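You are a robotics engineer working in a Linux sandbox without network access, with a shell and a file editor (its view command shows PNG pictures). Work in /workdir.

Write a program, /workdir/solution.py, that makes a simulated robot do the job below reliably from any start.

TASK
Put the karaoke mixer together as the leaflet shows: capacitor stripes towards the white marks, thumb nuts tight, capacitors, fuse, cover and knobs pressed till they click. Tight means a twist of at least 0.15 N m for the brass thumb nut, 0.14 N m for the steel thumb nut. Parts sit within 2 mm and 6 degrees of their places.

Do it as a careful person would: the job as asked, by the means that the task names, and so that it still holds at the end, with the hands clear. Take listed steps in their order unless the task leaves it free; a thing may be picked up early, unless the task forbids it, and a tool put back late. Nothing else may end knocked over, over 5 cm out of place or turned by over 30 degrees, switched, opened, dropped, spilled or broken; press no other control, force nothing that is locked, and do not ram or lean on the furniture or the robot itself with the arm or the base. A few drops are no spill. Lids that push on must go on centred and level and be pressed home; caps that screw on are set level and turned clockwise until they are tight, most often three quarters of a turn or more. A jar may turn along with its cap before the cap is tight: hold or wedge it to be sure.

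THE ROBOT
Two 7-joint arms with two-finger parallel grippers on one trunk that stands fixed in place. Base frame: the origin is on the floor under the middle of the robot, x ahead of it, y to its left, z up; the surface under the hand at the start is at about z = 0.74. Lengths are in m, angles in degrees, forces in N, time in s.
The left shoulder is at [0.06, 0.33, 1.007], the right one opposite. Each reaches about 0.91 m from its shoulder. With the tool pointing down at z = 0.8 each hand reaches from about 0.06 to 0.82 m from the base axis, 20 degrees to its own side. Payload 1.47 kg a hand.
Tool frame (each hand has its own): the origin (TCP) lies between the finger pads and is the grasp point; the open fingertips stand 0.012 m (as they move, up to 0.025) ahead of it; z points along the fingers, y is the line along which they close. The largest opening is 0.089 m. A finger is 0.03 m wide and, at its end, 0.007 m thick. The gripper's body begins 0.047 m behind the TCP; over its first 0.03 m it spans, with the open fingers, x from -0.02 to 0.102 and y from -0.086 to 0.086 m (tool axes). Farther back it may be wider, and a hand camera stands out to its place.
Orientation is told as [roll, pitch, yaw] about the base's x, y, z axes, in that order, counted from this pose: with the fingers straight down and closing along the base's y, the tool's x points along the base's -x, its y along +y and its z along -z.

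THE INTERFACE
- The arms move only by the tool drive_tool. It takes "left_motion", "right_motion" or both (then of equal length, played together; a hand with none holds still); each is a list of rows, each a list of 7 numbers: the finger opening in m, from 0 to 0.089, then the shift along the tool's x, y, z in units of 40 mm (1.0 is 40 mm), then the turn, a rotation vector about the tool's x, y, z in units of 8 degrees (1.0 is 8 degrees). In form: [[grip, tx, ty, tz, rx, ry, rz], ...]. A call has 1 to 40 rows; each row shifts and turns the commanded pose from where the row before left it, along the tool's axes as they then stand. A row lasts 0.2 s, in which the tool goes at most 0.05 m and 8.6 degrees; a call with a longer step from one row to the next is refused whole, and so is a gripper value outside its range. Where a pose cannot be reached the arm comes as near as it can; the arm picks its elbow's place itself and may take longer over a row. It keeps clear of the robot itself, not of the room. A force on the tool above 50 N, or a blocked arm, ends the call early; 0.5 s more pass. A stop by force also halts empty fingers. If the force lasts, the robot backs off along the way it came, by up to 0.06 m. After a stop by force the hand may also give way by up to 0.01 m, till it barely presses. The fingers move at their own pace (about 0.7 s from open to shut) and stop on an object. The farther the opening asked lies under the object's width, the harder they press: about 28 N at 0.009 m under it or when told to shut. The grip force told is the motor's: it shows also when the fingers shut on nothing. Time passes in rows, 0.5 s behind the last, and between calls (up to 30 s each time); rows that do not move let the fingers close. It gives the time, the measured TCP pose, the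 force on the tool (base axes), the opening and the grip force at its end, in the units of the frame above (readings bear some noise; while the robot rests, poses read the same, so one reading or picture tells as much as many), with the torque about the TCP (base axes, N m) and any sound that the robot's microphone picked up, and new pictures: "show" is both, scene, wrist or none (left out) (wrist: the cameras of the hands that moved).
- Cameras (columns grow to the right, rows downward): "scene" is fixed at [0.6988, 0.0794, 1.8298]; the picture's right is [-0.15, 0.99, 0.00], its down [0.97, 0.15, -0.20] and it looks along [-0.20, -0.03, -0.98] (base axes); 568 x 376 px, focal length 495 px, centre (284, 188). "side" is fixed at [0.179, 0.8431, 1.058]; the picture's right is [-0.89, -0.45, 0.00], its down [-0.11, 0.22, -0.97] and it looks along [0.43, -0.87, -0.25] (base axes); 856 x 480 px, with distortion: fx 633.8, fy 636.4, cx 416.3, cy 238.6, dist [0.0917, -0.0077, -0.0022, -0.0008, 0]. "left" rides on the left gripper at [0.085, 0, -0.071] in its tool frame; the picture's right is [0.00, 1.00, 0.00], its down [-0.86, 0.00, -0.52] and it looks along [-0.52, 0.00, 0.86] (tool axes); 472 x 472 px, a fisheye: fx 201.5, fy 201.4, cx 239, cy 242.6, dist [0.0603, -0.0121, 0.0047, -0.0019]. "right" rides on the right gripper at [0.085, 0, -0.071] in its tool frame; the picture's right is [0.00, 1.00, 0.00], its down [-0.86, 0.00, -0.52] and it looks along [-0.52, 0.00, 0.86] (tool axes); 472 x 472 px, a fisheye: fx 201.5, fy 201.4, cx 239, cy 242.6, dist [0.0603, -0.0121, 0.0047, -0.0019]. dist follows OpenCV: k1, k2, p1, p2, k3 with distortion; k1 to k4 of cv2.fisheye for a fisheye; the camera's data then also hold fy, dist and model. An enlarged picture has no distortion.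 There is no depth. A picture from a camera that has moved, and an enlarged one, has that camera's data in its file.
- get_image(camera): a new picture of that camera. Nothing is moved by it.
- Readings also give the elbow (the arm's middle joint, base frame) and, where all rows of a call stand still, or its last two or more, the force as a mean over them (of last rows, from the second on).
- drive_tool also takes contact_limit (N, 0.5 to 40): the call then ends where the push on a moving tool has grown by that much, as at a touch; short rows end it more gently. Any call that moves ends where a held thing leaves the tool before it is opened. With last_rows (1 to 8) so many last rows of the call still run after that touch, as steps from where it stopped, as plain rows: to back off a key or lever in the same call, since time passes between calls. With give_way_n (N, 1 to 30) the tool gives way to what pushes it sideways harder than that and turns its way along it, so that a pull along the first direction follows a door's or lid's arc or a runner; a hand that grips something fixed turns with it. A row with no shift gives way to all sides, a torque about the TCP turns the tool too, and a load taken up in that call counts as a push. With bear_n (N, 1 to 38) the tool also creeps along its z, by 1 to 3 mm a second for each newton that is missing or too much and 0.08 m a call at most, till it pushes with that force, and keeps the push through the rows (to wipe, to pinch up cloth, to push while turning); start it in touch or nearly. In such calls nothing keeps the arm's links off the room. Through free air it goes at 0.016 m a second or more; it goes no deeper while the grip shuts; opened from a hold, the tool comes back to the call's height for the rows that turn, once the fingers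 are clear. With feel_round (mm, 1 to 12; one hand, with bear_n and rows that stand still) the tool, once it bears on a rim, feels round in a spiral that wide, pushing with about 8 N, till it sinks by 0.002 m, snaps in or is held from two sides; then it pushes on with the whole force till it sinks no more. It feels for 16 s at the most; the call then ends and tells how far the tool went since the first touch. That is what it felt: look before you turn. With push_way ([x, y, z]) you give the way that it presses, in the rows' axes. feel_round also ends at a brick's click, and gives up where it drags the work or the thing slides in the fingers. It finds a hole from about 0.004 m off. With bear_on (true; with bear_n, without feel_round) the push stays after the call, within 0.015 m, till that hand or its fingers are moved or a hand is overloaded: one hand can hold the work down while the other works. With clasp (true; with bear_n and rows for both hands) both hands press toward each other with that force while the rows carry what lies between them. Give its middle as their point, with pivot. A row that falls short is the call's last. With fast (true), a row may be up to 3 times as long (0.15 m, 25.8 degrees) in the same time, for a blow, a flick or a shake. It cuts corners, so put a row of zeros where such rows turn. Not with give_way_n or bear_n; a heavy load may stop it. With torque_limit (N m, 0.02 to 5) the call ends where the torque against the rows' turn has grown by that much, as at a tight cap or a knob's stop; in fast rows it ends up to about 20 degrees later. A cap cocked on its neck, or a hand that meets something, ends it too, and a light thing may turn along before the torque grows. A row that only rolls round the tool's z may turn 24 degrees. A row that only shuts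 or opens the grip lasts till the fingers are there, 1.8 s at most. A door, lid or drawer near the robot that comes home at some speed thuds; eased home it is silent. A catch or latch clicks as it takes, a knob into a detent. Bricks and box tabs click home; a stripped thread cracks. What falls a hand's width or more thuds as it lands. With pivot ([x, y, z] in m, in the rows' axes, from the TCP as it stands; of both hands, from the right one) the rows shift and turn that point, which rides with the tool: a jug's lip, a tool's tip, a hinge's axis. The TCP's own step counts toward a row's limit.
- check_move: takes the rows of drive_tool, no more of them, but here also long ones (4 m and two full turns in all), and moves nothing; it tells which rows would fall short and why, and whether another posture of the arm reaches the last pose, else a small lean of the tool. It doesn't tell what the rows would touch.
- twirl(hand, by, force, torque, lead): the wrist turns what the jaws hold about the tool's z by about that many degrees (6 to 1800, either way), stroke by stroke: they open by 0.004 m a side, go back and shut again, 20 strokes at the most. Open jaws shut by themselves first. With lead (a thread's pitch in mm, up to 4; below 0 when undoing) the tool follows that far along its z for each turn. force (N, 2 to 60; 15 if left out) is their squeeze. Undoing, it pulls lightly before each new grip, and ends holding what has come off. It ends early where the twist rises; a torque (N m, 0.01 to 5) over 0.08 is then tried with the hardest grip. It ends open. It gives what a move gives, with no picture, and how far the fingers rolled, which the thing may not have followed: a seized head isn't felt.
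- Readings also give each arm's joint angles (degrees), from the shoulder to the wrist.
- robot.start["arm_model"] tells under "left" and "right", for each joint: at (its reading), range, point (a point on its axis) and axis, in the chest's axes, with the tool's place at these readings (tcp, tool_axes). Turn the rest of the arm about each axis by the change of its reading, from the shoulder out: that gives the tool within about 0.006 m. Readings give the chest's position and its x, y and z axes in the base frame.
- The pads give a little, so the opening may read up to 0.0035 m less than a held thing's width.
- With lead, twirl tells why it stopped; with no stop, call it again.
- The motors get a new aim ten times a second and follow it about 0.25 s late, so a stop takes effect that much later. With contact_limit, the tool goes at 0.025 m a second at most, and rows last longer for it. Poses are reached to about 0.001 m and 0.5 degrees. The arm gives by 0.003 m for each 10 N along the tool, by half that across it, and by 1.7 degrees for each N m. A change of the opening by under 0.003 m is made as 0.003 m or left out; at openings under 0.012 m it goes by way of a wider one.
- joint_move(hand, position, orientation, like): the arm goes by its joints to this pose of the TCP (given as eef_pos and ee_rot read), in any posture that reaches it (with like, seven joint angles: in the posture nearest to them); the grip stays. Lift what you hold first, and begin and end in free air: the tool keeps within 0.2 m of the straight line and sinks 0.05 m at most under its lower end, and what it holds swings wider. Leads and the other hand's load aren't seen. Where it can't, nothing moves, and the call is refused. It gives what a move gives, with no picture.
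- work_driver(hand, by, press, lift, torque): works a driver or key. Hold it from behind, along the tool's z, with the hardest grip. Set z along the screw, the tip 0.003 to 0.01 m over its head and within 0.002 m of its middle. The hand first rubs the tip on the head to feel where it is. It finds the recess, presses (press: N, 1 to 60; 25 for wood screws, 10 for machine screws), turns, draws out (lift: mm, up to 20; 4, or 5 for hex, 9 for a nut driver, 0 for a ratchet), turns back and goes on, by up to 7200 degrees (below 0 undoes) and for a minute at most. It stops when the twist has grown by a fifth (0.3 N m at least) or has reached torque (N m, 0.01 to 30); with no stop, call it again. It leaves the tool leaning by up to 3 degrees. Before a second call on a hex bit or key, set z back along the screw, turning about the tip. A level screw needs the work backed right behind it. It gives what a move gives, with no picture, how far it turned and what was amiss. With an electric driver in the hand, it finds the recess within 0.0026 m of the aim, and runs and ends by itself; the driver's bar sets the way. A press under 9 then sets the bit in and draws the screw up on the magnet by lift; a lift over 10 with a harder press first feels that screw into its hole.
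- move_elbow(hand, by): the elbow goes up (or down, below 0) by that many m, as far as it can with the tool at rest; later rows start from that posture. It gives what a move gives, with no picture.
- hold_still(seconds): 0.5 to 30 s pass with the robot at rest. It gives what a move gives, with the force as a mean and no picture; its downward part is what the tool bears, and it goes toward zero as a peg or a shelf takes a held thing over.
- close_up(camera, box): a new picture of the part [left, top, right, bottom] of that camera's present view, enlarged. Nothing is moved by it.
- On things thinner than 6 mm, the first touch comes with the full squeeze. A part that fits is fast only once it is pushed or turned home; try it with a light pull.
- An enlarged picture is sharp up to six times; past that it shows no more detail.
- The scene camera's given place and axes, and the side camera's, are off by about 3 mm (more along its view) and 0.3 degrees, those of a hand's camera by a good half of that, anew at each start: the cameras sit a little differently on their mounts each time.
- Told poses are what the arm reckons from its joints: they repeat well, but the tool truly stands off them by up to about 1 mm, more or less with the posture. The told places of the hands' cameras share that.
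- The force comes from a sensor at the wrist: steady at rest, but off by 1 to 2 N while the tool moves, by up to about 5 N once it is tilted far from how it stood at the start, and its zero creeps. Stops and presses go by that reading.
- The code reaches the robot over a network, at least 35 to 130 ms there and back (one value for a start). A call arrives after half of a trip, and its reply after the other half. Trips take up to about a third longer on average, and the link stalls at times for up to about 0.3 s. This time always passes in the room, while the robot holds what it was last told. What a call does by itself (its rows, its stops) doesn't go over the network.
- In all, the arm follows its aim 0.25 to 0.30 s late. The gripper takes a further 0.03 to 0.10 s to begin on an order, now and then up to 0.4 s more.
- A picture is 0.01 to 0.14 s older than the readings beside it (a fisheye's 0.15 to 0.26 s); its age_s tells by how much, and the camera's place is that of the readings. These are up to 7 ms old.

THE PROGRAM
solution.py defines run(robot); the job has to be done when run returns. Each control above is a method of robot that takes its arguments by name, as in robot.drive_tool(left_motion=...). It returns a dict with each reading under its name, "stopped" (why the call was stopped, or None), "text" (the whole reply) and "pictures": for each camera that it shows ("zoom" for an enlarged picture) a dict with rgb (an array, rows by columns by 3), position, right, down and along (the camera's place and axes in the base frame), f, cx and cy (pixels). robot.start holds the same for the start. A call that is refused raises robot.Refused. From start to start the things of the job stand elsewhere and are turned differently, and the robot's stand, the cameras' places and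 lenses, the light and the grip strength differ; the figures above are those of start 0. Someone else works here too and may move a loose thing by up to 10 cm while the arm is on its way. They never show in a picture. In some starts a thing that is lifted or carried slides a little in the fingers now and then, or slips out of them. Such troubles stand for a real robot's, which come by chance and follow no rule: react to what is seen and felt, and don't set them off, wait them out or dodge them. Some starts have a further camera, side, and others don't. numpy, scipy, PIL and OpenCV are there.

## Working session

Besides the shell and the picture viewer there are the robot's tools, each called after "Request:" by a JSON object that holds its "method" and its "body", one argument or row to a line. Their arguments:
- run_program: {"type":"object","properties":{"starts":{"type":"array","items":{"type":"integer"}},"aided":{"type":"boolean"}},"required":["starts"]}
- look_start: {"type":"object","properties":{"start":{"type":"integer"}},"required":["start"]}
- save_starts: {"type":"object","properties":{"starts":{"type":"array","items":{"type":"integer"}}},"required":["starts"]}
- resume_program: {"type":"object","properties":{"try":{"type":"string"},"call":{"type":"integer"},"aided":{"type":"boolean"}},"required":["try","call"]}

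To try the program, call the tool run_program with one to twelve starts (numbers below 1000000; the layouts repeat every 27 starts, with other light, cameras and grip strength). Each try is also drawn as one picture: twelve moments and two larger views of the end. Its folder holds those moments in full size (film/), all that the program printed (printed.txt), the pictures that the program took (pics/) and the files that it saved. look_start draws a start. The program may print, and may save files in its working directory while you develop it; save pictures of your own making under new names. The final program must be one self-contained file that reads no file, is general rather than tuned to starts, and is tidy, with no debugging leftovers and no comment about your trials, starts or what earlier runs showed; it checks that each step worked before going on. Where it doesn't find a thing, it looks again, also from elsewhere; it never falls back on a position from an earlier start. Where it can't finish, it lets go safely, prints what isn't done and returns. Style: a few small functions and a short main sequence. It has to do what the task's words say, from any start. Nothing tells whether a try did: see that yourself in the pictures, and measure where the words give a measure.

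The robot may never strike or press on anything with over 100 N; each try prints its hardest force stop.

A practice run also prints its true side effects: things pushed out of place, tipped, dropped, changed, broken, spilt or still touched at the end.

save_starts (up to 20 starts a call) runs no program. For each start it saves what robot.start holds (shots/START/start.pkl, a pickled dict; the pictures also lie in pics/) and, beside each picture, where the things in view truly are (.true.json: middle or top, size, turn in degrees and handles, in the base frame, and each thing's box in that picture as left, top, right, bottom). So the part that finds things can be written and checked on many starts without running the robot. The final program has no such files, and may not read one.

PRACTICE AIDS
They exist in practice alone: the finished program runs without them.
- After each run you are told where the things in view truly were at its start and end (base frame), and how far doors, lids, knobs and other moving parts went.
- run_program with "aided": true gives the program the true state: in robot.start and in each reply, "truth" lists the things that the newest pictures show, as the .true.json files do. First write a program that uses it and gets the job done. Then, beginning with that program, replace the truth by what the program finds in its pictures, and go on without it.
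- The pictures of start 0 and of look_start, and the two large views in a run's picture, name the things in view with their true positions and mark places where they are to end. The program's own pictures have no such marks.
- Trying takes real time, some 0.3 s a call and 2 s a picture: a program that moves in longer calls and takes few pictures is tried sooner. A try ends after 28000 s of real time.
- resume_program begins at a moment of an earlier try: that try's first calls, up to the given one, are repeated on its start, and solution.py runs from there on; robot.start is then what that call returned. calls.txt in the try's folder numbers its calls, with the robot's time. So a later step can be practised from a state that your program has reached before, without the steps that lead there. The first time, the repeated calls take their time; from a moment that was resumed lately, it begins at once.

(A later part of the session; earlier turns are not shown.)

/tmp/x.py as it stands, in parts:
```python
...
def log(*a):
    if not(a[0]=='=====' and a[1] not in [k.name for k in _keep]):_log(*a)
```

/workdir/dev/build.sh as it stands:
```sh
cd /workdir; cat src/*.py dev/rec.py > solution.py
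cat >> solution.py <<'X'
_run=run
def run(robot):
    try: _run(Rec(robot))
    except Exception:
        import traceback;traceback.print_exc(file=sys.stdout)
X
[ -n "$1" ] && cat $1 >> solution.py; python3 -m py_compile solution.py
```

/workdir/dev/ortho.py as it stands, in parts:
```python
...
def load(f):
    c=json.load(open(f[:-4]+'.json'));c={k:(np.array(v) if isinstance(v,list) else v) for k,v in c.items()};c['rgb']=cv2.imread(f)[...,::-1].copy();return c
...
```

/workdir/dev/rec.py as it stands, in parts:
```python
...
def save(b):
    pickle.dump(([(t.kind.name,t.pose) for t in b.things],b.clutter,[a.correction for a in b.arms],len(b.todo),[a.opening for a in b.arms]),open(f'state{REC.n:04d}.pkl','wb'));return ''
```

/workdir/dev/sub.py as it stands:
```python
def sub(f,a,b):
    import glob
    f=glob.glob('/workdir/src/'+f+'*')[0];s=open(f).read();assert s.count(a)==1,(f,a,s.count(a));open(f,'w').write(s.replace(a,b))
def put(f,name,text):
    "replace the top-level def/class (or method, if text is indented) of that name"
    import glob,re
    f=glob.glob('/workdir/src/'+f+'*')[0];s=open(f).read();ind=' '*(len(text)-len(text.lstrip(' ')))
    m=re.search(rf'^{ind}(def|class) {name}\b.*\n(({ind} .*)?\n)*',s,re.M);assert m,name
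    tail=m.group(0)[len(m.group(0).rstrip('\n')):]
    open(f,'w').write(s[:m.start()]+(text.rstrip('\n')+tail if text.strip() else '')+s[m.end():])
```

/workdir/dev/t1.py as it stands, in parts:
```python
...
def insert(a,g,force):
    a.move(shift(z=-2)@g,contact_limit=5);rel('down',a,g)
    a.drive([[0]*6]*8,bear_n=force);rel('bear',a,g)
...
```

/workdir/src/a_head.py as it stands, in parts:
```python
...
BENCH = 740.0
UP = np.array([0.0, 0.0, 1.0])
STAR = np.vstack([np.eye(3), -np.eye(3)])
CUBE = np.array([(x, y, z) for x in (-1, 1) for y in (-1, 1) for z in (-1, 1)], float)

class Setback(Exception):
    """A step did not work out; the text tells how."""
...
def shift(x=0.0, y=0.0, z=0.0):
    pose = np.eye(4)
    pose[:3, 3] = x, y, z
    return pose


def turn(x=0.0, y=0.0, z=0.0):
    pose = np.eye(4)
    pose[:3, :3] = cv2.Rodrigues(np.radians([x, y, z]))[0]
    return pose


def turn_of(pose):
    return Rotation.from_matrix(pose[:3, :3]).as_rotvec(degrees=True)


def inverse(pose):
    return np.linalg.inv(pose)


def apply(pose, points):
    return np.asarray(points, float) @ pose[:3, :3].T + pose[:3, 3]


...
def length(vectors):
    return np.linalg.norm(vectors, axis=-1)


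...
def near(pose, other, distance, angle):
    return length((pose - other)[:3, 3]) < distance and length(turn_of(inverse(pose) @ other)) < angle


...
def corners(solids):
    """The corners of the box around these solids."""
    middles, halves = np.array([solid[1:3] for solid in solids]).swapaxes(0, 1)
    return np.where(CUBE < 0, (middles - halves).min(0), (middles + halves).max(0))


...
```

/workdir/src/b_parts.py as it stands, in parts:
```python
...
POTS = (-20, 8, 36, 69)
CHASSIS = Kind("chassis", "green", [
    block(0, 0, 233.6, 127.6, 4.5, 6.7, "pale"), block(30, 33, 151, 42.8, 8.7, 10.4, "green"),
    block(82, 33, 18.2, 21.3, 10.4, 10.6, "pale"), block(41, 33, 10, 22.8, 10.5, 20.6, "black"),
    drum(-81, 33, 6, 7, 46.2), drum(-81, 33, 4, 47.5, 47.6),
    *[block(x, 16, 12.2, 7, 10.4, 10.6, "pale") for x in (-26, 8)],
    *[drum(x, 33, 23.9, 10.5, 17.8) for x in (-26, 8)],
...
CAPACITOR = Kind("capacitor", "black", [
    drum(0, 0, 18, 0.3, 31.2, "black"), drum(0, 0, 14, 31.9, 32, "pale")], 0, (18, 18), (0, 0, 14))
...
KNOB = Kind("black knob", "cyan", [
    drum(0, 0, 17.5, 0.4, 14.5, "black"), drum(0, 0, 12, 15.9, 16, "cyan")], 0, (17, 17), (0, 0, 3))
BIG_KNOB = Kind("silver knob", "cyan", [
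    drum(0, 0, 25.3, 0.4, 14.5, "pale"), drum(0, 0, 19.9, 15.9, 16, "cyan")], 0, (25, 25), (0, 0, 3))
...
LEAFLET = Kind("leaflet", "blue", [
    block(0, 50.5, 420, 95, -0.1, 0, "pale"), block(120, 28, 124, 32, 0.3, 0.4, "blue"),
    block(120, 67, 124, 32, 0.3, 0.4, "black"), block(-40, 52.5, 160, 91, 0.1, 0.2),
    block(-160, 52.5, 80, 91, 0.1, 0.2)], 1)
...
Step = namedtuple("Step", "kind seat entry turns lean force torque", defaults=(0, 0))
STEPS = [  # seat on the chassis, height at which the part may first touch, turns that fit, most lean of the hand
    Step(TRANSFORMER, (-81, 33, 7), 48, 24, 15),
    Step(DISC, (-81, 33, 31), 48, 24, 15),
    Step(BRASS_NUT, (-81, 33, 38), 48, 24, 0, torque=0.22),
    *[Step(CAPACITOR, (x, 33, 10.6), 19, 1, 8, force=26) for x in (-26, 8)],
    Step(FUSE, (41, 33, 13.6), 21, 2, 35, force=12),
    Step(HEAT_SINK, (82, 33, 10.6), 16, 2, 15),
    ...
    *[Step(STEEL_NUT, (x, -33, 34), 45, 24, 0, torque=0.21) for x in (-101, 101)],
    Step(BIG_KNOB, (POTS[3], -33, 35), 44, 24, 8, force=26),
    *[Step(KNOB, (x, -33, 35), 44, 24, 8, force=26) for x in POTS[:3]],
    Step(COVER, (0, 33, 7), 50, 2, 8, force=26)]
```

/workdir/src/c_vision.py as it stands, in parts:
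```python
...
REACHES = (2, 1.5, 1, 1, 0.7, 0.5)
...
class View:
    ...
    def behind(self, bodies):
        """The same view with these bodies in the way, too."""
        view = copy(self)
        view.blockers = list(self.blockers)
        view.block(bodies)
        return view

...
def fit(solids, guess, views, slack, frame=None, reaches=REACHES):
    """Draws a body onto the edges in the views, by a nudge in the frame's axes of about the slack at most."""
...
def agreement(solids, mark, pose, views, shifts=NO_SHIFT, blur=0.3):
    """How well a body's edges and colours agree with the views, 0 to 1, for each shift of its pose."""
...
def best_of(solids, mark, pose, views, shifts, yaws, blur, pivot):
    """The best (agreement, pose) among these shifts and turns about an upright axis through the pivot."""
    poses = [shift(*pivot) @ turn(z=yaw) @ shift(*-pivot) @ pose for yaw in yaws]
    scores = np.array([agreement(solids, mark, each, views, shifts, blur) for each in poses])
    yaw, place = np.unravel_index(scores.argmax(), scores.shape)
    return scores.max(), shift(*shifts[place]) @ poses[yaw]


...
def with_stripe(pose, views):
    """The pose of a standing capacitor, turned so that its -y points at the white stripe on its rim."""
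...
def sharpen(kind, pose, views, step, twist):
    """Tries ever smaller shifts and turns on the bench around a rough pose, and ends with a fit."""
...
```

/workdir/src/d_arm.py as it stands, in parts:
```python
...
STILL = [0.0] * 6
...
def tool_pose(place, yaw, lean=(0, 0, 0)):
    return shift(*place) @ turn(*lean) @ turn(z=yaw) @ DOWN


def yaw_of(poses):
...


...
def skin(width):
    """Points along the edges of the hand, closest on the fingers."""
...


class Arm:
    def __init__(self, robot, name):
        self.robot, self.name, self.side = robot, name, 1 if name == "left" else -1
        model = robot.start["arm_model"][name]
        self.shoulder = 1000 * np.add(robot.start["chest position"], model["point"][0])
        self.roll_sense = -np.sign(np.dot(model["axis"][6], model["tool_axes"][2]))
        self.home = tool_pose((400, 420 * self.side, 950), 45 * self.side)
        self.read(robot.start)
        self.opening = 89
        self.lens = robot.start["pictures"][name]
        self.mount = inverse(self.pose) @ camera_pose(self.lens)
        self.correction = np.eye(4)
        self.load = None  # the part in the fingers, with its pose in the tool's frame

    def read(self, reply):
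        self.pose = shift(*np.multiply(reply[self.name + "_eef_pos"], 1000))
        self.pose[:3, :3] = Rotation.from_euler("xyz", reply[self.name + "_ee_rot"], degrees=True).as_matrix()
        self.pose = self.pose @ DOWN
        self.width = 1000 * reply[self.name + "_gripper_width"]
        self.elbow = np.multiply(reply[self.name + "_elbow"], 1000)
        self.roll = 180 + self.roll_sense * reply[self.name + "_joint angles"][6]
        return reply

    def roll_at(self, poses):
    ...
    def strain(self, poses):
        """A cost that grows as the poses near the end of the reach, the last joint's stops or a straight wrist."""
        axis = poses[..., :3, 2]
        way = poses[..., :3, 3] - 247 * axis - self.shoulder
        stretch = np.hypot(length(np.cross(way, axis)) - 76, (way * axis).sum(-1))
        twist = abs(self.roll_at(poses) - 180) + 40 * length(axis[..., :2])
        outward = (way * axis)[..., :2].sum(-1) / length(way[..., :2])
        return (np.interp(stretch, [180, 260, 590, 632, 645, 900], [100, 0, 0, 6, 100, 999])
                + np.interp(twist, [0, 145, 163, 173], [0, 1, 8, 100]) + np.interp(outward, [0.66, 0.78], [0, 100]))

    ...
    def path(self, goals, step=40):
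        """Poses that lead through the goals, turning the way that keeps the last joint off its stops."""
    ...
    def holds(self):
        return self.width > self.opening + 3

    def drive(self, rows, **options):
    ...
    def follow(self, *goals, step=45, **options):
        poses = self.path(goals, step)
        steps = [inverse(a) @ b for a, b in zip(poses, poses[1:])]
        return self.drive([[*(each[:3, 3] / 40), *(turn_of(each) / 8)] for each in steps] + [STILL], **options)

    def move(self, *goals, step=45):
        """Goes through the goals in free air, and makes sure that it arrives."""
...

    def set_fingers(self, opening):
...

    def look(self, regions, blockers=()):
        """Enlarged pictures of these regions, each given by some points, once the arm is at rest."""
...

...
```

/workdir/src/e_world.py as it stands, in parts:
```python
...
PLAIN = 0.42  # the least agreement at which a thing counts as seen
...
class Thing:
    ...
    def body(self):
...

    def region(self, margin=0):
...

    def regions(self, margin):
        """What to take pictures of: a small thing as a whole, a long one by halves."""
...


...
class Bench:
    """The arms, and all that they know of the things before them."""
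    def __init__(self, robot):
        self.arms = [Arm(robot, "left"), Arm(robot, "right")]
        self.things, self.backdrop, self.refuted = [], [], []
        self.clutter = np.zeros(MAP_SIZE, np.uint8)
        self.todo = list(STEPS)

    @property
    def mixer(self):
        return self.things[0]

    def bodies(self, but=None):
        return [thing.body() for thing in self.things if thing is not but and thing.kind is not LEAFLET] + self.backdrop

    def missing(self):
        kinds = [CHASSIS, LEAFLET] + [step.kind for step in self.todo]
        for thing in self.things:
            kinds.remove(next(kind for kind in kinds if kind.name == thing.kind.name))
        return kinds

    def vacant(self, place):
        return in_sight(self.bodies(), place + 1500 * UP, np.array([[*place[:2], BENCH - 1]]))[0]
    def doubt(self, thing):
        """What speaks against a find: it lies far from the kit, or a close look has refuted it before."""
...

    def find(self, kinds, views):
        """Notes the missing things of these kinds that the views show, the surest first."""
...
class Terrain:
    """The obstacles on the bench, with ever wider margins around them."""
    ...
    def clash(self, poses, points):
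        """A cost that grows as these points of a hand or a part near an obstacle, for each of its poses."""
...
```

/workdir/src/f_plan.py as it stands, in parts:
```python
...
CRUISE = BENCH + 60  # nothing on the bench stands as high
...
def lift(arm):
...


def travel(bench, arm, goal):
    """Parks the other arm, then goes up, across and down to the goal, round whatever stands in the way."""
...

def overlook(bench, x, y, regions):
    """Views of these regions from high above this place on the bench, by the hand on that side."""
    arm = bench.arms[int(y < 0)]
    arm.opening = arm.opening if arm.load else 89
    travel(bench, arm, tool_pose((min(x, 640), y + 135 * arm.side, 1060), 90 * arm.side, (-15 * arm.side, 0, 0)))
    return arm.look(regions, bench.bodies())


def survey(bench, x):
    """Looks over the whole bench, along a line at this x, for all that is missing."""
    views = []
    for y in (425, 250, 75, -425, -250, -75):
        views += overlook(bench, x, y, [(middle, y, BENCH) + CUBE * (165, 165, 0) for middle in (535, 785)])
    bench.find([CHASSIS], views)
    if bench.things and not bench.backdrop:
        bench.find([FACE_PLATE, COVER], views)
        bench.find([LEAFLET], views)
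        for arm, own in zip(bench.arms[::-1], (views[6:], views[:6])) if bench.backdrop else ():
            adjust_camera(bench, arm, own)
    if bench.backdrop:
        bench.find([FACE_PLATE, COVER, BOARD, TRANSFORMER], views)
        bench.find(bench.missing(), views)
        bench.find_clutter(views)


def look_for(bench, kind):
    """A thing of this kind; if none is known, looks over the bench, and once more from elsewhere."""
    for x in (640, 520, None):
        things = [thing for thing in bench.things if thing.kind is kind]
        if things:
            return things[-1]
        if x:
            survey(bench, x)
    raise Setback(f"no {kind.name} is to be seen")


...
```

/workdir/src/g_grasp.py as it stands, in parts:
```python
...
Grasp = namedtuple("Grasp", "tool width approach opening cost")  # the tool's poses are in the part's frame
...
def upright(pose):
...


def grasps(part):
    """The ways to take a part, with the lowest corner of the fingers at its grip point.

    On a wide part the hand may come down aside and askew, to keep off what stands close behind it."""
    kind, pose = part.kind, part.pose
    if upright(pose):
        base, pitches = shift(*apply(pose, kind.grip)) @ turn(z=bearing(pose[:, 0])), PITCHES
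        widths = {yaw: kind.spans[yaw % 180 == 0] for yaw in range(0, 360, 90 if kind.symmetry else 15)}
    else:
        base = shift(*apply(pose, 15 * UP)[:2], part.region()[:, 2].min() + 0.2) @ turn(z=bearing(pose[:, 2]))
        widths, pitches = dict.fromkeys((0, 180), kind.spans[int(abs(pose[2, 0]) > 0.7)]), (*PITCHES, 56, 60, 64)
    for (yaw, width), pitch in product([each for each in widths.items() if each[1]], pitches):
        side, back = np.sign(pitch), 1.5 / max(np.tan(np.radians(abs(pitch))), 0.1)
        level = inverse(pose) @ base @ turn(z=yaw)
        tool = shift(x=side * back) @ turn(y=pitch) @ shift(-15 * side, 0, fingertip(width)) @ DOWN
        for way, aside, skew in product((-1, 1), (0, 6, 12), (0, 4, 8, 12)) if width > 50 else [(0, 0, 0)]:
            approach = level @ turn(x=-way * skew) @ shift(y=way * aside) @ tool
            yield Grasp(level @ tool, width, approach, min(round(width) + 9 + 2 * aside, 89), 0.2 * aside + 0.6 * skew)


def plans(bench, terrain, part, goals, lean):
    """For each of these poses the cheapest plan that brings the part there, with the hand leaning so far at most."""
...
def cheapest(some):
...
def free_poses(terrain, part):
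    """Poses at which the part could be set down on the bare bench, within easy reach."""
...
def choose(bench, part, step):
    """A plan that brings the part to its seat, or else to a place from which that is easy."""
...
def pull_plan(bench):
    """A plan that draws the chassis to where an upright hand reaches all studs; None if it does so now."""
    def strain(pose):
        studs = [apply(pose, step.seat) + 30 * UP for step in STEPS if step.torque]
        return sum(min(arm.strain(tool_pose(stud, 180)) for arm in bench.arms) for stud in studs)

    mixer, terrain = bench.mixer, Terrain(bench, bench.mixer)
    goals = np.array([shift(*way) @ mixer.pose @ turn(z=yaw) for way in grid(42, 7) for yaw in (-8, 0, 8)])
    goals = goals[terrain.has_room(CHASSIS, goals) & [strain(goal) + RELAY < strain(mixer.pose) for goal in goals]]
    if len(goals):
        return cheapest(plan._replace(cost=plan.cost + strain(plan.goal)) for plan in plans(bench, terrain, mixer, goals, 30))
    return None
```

```bash
cd /workdir && cp -r src dev/src_v1 && python3 - <<'X'
import sys;sys.path.insert(0,'dev')
from sub import *
sub('a','STAR = np.vstack([np.eye(3), -np.eye(3)])\n','')
sub('b','21, 2, 35, force=12)','21, 2, 35, force=26)')
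sub('b','Step(BIG_KNOB, (POTS[3], -33, 35)','Step(BIG_KNOB, (POTS[3], -33, 35.8)')
sub('b','Step(KNOB, (x, -33, 35)','Step(KNOB, (x, -33, 35.8)')
# arm
sub('d','''        self.home = tool_pose((400, 420 * self.side, 950), 45 * self.side)
        self.read(robot.start)
        self.opening = 89
''','''        self.aim = self.home = tool_pose((400, 420 * self.side, 950), 45 * self.side)
        self.opening, self.clicks = 89, 0
        self.read(robot.start)
''')
sub('d','''        self.load = None  # the part in the fingers, with its pose in the tool's frame
''','''        self.load = None   # the part in the fingers, with its pose in the tool's frame
        self.level = None  # how an upright tool stood in the tool's frame when the part was gripped
        self.shunned = []  # poses at which something went wrong
''')
sub('d','''reply[self.name + "_joint angles"][6]
        return reply''','''reply[self.name + "_joint angles"][6]
        self.clicks += any(sound in str(reply.get("heard")) for sound in ("snap", "click"))
        return reply''')
sub('d','''        return (np.interp(stretch,''','''        shun = sum(8 * np.exp(-(((poses - pose) * (1, 1, 1, 0.02)) ** 2).sum((-1, -2))) for pose in self.shunned)
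        return (shun + np.interp(stretch,''')
sub('d','''"""A cost that grows as the poses near the end of the reach, the last joint's stops or a straight wrist."""''','''"""A cost that grows near a shunned pose, the end of the reach, the last joint's stops and a straight wrist."""''')
sub('d','''        poses = self.path(goals, step)
''','''        poses, self.aim = self.path(goals, step), goals[-1]
''')
# world
sub('e','''        self.todo = list(STEPS)

    @property
    def mixer(self):
        return self.things[0]
''','''        self.todo = list(STEPS)
        self.chassis = CHASSIS  # with all that has been fitted to it

    def known(self, kind):
        return [thing for thing in self.things if thing.kind is kind]

    @property
    def mixer(self):
        return self.known(self.chassis)[0]

    def tick_off(self):
        """Notes that the first step is done: its part belongs to the mixer from now on."""
        step, mixer = self.todo.pop(0), self.mixer
        solids = [solid._replace(middle=tuple(np.add(solid.middle, step.seat))) for solid in step.kind.solids]
        self.chassis = mixer.kind = replace(self.chassis, solids=self.chassis.solids + solids)
''')
sub('e','''        kinds = [CHASSIS, LEAFLET] + [step.kind for step in self.todo]
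        for thing in self.things:
            kinds.remove(next(kind for kind in kinds if kind.name == thing.kind.name))
''','''        kinds = [self.chassis, LEAFLET] + [step.kind for step in self.todo]
        for thing in self.things + [arm.load for arm in self.arms if arm.load]:
            kinds.remove(thing.kind)
''')
put('f','overlook','''def overlook(bench, x, y, regions):
    """Views of these regions from high above this place on the bench, by an empty hand, best that on its side."""
    arm = min(bench.arms, key=lambda arm: (bool(arm.load), -arm.side * y))
    arm.opening = 89
    travel(bench, arm, tool_pose((min(x, 640), y + 135 * arm.side, 1060), 90 * arm.side, (-15 * arm.side, 0, 0)))
    return arm.look(regions, bench.bodies())
''')
sub('f','bench.find([CHASSIS], views)','bench.find([bench.chassis], views)')
sub('f','''        things = [thing for thing in bench.things if thing.kind is kind]
        if things:
            return things[-1]
''','''        if bench.known(kind):
            return bench.known(kind)[-1]
''')
sub('g','''            approach = level @ turn(x=-way * skew) @ shift(y=way * aside) @ tool
            yield Grasp(level @ tool, width,''','''            approach = level @ turn(x=-way * skew) @ shift(y=way * aside) @ tool
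            yield Grasp(level @ turn(x=-0.7 * way * skew) @ tool, width,''')
sub('g','''    if len(goals):
        return cheapest(plan._replace(cost=plan.cost + strain(plan.goal)) for plan in plans(bench, terrain, mixer, goals, 30))
    return None''','''    best = cheapest(plan._replace(cost=plan.cost + strain(plan.goal)) for plan in plans(bench, terrain, mixer, goals, 30))
    return best if best.cost < 100 else None''')
X
cat > src/h_steps.py <<'X'


# ---------------------------------------------------------------- handling the parts

def inspect(bench, arm, thing):
    """Measures a thing from close by. If it is not there, looks around for it."""
    score, pose = sharpen(thing.kind, thing.pose, arm.look(thing.regions(14), bench.bodies(thing)), 3, 5)
    log("inspect", thing.kind.name, round(score, 2), (pose - thing.pose)[:3, 3], turn_of(pose @ inverse(thing.pose))[2].round(1))
    if score < PLAIN:
        recheck(bench, thing)
        raise Setback(f"the {thing.kind.name} is not where it was seen")
    thing.pose = pose


def hover(bench, part, planner):
    """Brings a hand over a part and measures it from there; gives the plan that the planner then has for it."""
    plan = planner()
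    for _ in range(3):
        arm, before = plan.arm, part.pose @ plan.grasp.approach
        arm.opening = max(plan.grasp.opening, 66)
        travel(bench, arm, shift(z=CRUISE - BENCH - part.kind.grip[2] / 2) @ before)
        inspect(bench, arm, part)
        plan = planner() or plan
        if plan.arm is arm and near(before, part.pose @ plan.grasp.approach, 9, 12):
            return plan
    raise Setback("its place stays unclear")


def grip(arm, part, grasp):
    """Goes down round a part and closes the fingers on it; gives the part's pose in the tool's frame."""
    pick = part.pose @ grasp.approach
    depth = part.region()[:, 2].max() - apply(pick, skin(grasp.opening))[:, 2].min()
    arm.opening = grasp.opening
    arm.move(shift(z=min(depth, 25) + 4) @ pick, step=12)
    arm.follow(shift(z=0 if upright(part.pose) else -2.5) @ pick, contact_limit=4)
    log("at pick", (inverse(pick) @ arm.pose)[:3, 3])
    if (arm.pose - pick)[2, 3] > 2.5:
        raise Setback("the fingers met something on the way down")
    arm.set_fingers(grasp.width - 11)
    log("gripped", round(arm.width, 1), grasp.width)
    if abs(arm.width - grasp.width) > 4:
        raise Setback("the fingers did not close on it")
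    arm.level = inverse(arm.pose) @ tool_pose(apply(arm.pose, 20 * UP), yaw_of(arm.pose))
    return shift(*(inverse(arm.pose) @ pick)[:3, 3] * (1, 0, 1)) @ inverse(grasp.tool)


def let_go(arm):
    arm.load = None
    arm.set_fingers(arm.width + 8)
    lift(arm)


def lower(arm, goal):
    """Goes slowly down to a little under the goal, or to a touch."""
    arm.follow(shift(z=-2) @ goal, step=3, contact_limit=4)
    log("lowered", (arm.pose - goal)[:3, 3])


def push(arm, force, **options):
    """Bears down with this force and eases off again. It aims a little inwards, as the arm gives outwards."""
    inwards = (arm.shoulder - arm.pose[:3, 3]) * (1, 1, 0)
    way = ((0.2 * inwards / length(inwards) - UP) @ arm.pose[:3, :3]).tolist()
    log("before", arm.pose[:3, 3], REC.last[arm.name + "_force"])
    arm.drive([STILL] * 10, bear_n=force, push_way=way, **options)
    log("bore", force, options, arm.pose[:3, 3], REC.last[arm.name + "_force"])
    arm.drive([STILL] * 4, bear_n=1, push_way=way)
    log("eased", arm.pose[:3, 3], REC.last[arm.name + "_force"])


def set_down(bench, arm, goal):
    """Puts the part in the fingers on the bench."""
    place = goal @ inverse(arm.load.pose)
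    travel(bench, arm, shift(z=35) @ place)
    lower(arm, shift(z=-10) @ place)
    bench.things.append(Thing(arm.load.kind, goal))
    let_go(arm)


def fetch(bench, step):
    """Lifts the part for a step in a grip that suits its seat; gives the arm, and the seat on the mixer."""
    for _ in range(4):
        part = look_for(bench, step.kind)
        plan = hover(bench, part, lambda: choose(bench, part, step))
        plan.arm.load = Thing(part.kind, grip(plan.arm, part, plan.grasp))
        bench.things.remove(part)
        lift(plan.arm)
        if plan.direct:
            return plan.arm, inverse(bench.mixer.pose) @ plan.goal
        set_down(bench, plan.arm, plan.goal)
    raise Setback("no grip on it suits its seat")


def free_hands(bench):
    """Looks for a part that has fallen, sets down one that is still held, and lifts the hands clear."""
    for arm in bench.arms:
        if arm.load and not arm.holds():
            lost, arm.load = Thing(arm.load.kind, arm.pose @ arm.load.pose), None
            look_around(bench, lost)
        elif arm.load:
            terrain = Terrain(bench)
            goals = free_poses(terrain, arm.load)
            places = goals @ inverse(arm.load.pose)
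            set_down(bench, arm, goals[(arm.strain(places) + terrain.clash(places, skin(round(arm.width) + 7))).argmin()])
        elif arm.pose[2, 3] < CRUISE + 10:
            let_go(arm)


# ---------------------------------------------------------------- fitting the parts

def measure_load(arm, views):
    """Measures how the part sits in the fingers: a long one in full, a small one along the bench that it stood on."""
    kind, guess, frame = arm.load.kind, arm.pose @ arm.load.pose, arm.pose @ arm.level
    rough = best_of(kind.solids, kind.mark, guess, views, np.outer(np.arange(-10, 10, 0.5), frame[:3, 0]), [0], 0.6, UP)[1]
    if len(views) > 1:
        pose = fit(kind.solids, guess, views, (3, 1, 2, 3, 3, 0.3), frame, (4, 3, 3, *REACHES))
    else:
        pose = fit(kind.solids, rough, views, (3, 0.001, 0.02, 0.001, 0.05, 0.001), frame, REACHES[2:])
    if kind is CAPACITOR:
        pose = with_stripe(pose, views)
    log("in hand", (inverse(frame) @ (rough - guess))[0, 3].round(1), (inverse(frame) @ (pose - guess))[:3, 3], turn_of(inverse(arm.pose) @ pose @ inverse(arm.load.pose)), agreement(kind.solids, kind.mark, pose, views)[0].round(2), round(arm.width, 1))
    if len(views) == 1 and length((pose - guess)[:3, 3]) > 3.5:
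        raise Setback("it has slid in the fingers")
    arm.load.pose = inverse(arm.pose) @ pose


def measure_mixer(bench, views, part):
    """The pose of the mixer as these views show it, with this part before it."""
    mixer, views = bench.mixer, [view.behind([part.body()]) for view in views]
    score, pose = sharpen(mixer.kind, mixer.pose, views, 3, 2)
    log("mixer", round(score, 2), (pose - mixer.pose)[:3, 3], turn_of(pose @ inverse(mixer.pose))[2].round(1))
    if score < PLAIN - 0.1:
        recheck(bench, mixer)
        raise Setback("the mixer is not where it was seen")
    mixer.pose = pose
    return fit(mixer.kind.solids, pose, views, (3, 3, 2, 0.01, 0.01, 2))


def line_up(bench, arm, step, seat):
    """Measures the part in the fingers and the mixer, and brings one just over the other.

    Gives the tool's pose for the part at home. A wide part is first held aside, as it would hide the mixer."""
    gap = step.entry - step.seat[2]
    aside = -90 if step.kind.spans[1] > 50 else 0
    travel(bench, arm, shift(aside, 0, gap + 8) @ bench.mixer.pose @ seat @ inverse(arm.load.pose))
    views = arm.look([*Thing(step.kind, arm.pose @ arm.load.pose).regions(12), bench.mixer.region()], bench.bodies(bench.mixer))
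    measure_load(arm, views[:-1])
    goal = measure_mixer(bench, views, Thing(step.kind, arm.pose @ arm.load.pose)) @ seat @ inverse(arm.load.pose)
    arm.move(shift(z=gap + 8) @ goal, shift(z=gap + 2) @ goal, step=5)
    return goal


def sink(arm, step, goal):
    """Brings the part in the fingers down into its seat, with a push and by feeling round if it needs that."""
    def is_in():
        return arm.clicks or (arm.pose - goal)[2, 3] < (8.5 if step.torque else 0 if step.force else 1.8)

    arm.clicks = 0
    lower(arm, goal)
    if not is_in() or step.force:
        push(arm, step.force or 8)
    if not is_in():
        push(arm, step.force or 8, feel_round=3)
    log("SUNK", arm.clicks, (arm.pose - goal)[:3, 3])
    if not is_in():
        raise Setback("it does not go into its seat")


def screw(arm, step, goal):
    """Turns a thumb nut down until the twist reaches the step's torque."""
    arm.load = None
    for _ in range(6):
        reply = arm.read(arm.robot.twirl(hand=arm.name, by=720, force=15, torque=step.torque, lead=0.6))
        log("twirled", (arm.pose - goal)[:3, 3], yaw_of(arm.pose).round(), yaw_of(goal).round(), arm.roll, arm.width)
        if "rose to the torque" in reply["text"]:
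            return
        arm.opening = step.kind.spans[0] + 9
        arm.move(shift(z=1.5) @ goal)
    raise Setback("it does not get tight")


def press_top(bench, arm, step, seat):
    """Presses on the top of a part at its seat, with shut fingers, until it clicks."""
    top, yaw = apply(bench.mixer.pose @ seat, corners(step.kind.solids)[-1] * UP), yaw_of(arm.pose)
    arm.opening = 0
    travel(bench, arm, tool_pose(top + 38 * UP, yaw))
    lower(arm, tool_pose(top + 24 * UP, yaw))
    push(arm, 34)
    log("top press", arm.clicks, arm.pose[2, 3] - top[2] - 24)
    lift(arm)
    if not arm.clicks:
        raise Setback("it does not click")


def is_seated(bench, arm, step, seat):
    """Whether a picture from where the hand is shows the part at its seat."""
    kind, part = step.kind, Thing(step.kind, bench.mixer.pose @ seat)
    views = arm.look([*part.regions(14), bench.mixer.region()], bench.bodies(bench.mixer))
    home = measure_mixer(bench, views, part) @ seat
    rough = best_of(kind.solids, kind.mark, home, views[:-1], np.outer(np.arange(-4, 12, 0.5), UP), [0], 0.6, UP)[1]
    pose = fit(kind.solids, rough, views[:-1], (0.1, 0.1, 3, 0.1, 0.1, 1 if kind.symmetry else 0.001), reaches=REACHES[2:])
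    if kind is CAPACITOR:
        pose = with_stripe(pose, views[:1])
    score = agreement(kind.solids, kind.mark, pose, views[:-1])[0]
    log("CHECK", kind.name, (rough - home)[2, 3].round(1), (inverse(home) @ pose)[:3, 3], turn_of(inverse(home) @ pose), score.round(2))
    return score > PLAIN - 0.1 and near(pose, home, 3.5, 8)


def confirm(bench, arm, step, seat):
    """Makes sure that the part is at its seat; looks a second time from another side if in doubt."""
    arm.opening = 66
    for swing in (0, 70 if arm.roll < 180 else -70):
        arm.move(shift(z=10) @ (tool_pose(arm.pose[:3, 3], yaw_of(arm.pose) + swing) if swing else arm.pose))
        if is_seated(bench, arm, step, seat):
            return
    raise Setback("it is not to be seen at its seat")


def install(bench):
    """Fetches the part for the next step, seats it and checks that it is home."""
    step = bench.todo[0]
    log("=====", step.kind.name, save(bench))
    look_for(bench, bench.chassis)
    arm, seat = fetch(bench, step)
    goal = line_up(bench, arm, step, seat)
    sink(arm, step, goal)
    if step.torque:
        screw(arm, step, goal)
    let_go(arm)
    if step.force and not arm.clicks:
        press_top(bench, arm, step, seat)
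    confirm(bench, arm, step, seat)
    bench.tick_off()


def prepare(bench):
    """Looks over the bench, and draws the chassis nearer by its middle rib if its studs are too far off."""
    look_for(bench, LEAFLET)
    look_for(bench, CHASSIS)
    log("missing", [k.name for k in bench.missing()], save(bench))
    if pull_plan(bench):
        plan = hover(bench, bench.mixer, lambda: pull_plan(bench))
        log("pull", (plan.goal - bench.mixer.pose)[:3, 3], plan.cost)
        plan.arm.follow(plan.goal @ inverse(grip(plan.arm, bench.mixer, plan.grasp)), contact_limit=15)
        bench.mixer.pose = plan.goal
        let_go(plan.arm)
        inspect(bench, plan.arm, bench.mixer)


def park(bench):
    for arm in sorted(bench.arms, key=lambda arm: arm.pose[2, 3]):
        travel(bench, arm, arm.home)


def attempt(robot, bench, action):
    """Does the action with free hands, and tries again after a setback; tells whether it worked."""
    for _ in range(7):
        try:
            free_hands(bench)
            action(bench)
            return True
        except (Setback, robot.Refused) as setback:
            reason = setback
            log("SETBACK", setback)
            for arm in bench.arms:
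                arm.shunned.append(arm.aim)
    print("Cannot go on:", reason)
    return False


def run(robot):
    bench = Bench(robot)
    going = attempt(robot, bench, prepare)
    while going and bench.todo:
        going = attempt(robot, bench, install)
    attempt(robot, bench, park)
    log("END", len(bench.todo))
    print("Not done: " + ", ".join(step.kind.name for step in bench.todo) if bench.todo else "The mixer is put together.")
X
python3 - <<'X'
import sys;sys.path.insert(0,'dev')
from sub import *
put('f','recheck','''def look_around(bench, thing):
    """Looks for a thing of this kind all round this one's place."""
    views = overlook(bench, *thing.pose[:2, 3], [region.mean(0) + CUBE * (135, 135, 0) for region in thing.regions(40)])
    bench.find([thing.kind], views)


def recheck(bench, thing):
    """Forgets a thing that is no longer seen at its place, and looks for it anew."""
    bench.things.remove(thing)
    bench.refuted.append(thing)
    look_around(bench, thing)
''')
X
sh dev/build.sh
```

```text
(no output)
```

```bash
cd /workdir && python3 - <<'X'
import sys;sys.path.insert(0,'dev')
from sub import *
sub('h','(8.5 if step.torque else 0 if step.force else 1.8)','(8.5 if step.torque else 1.8)')
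X
sh dev/build.sh
```

```text
(no output)
```

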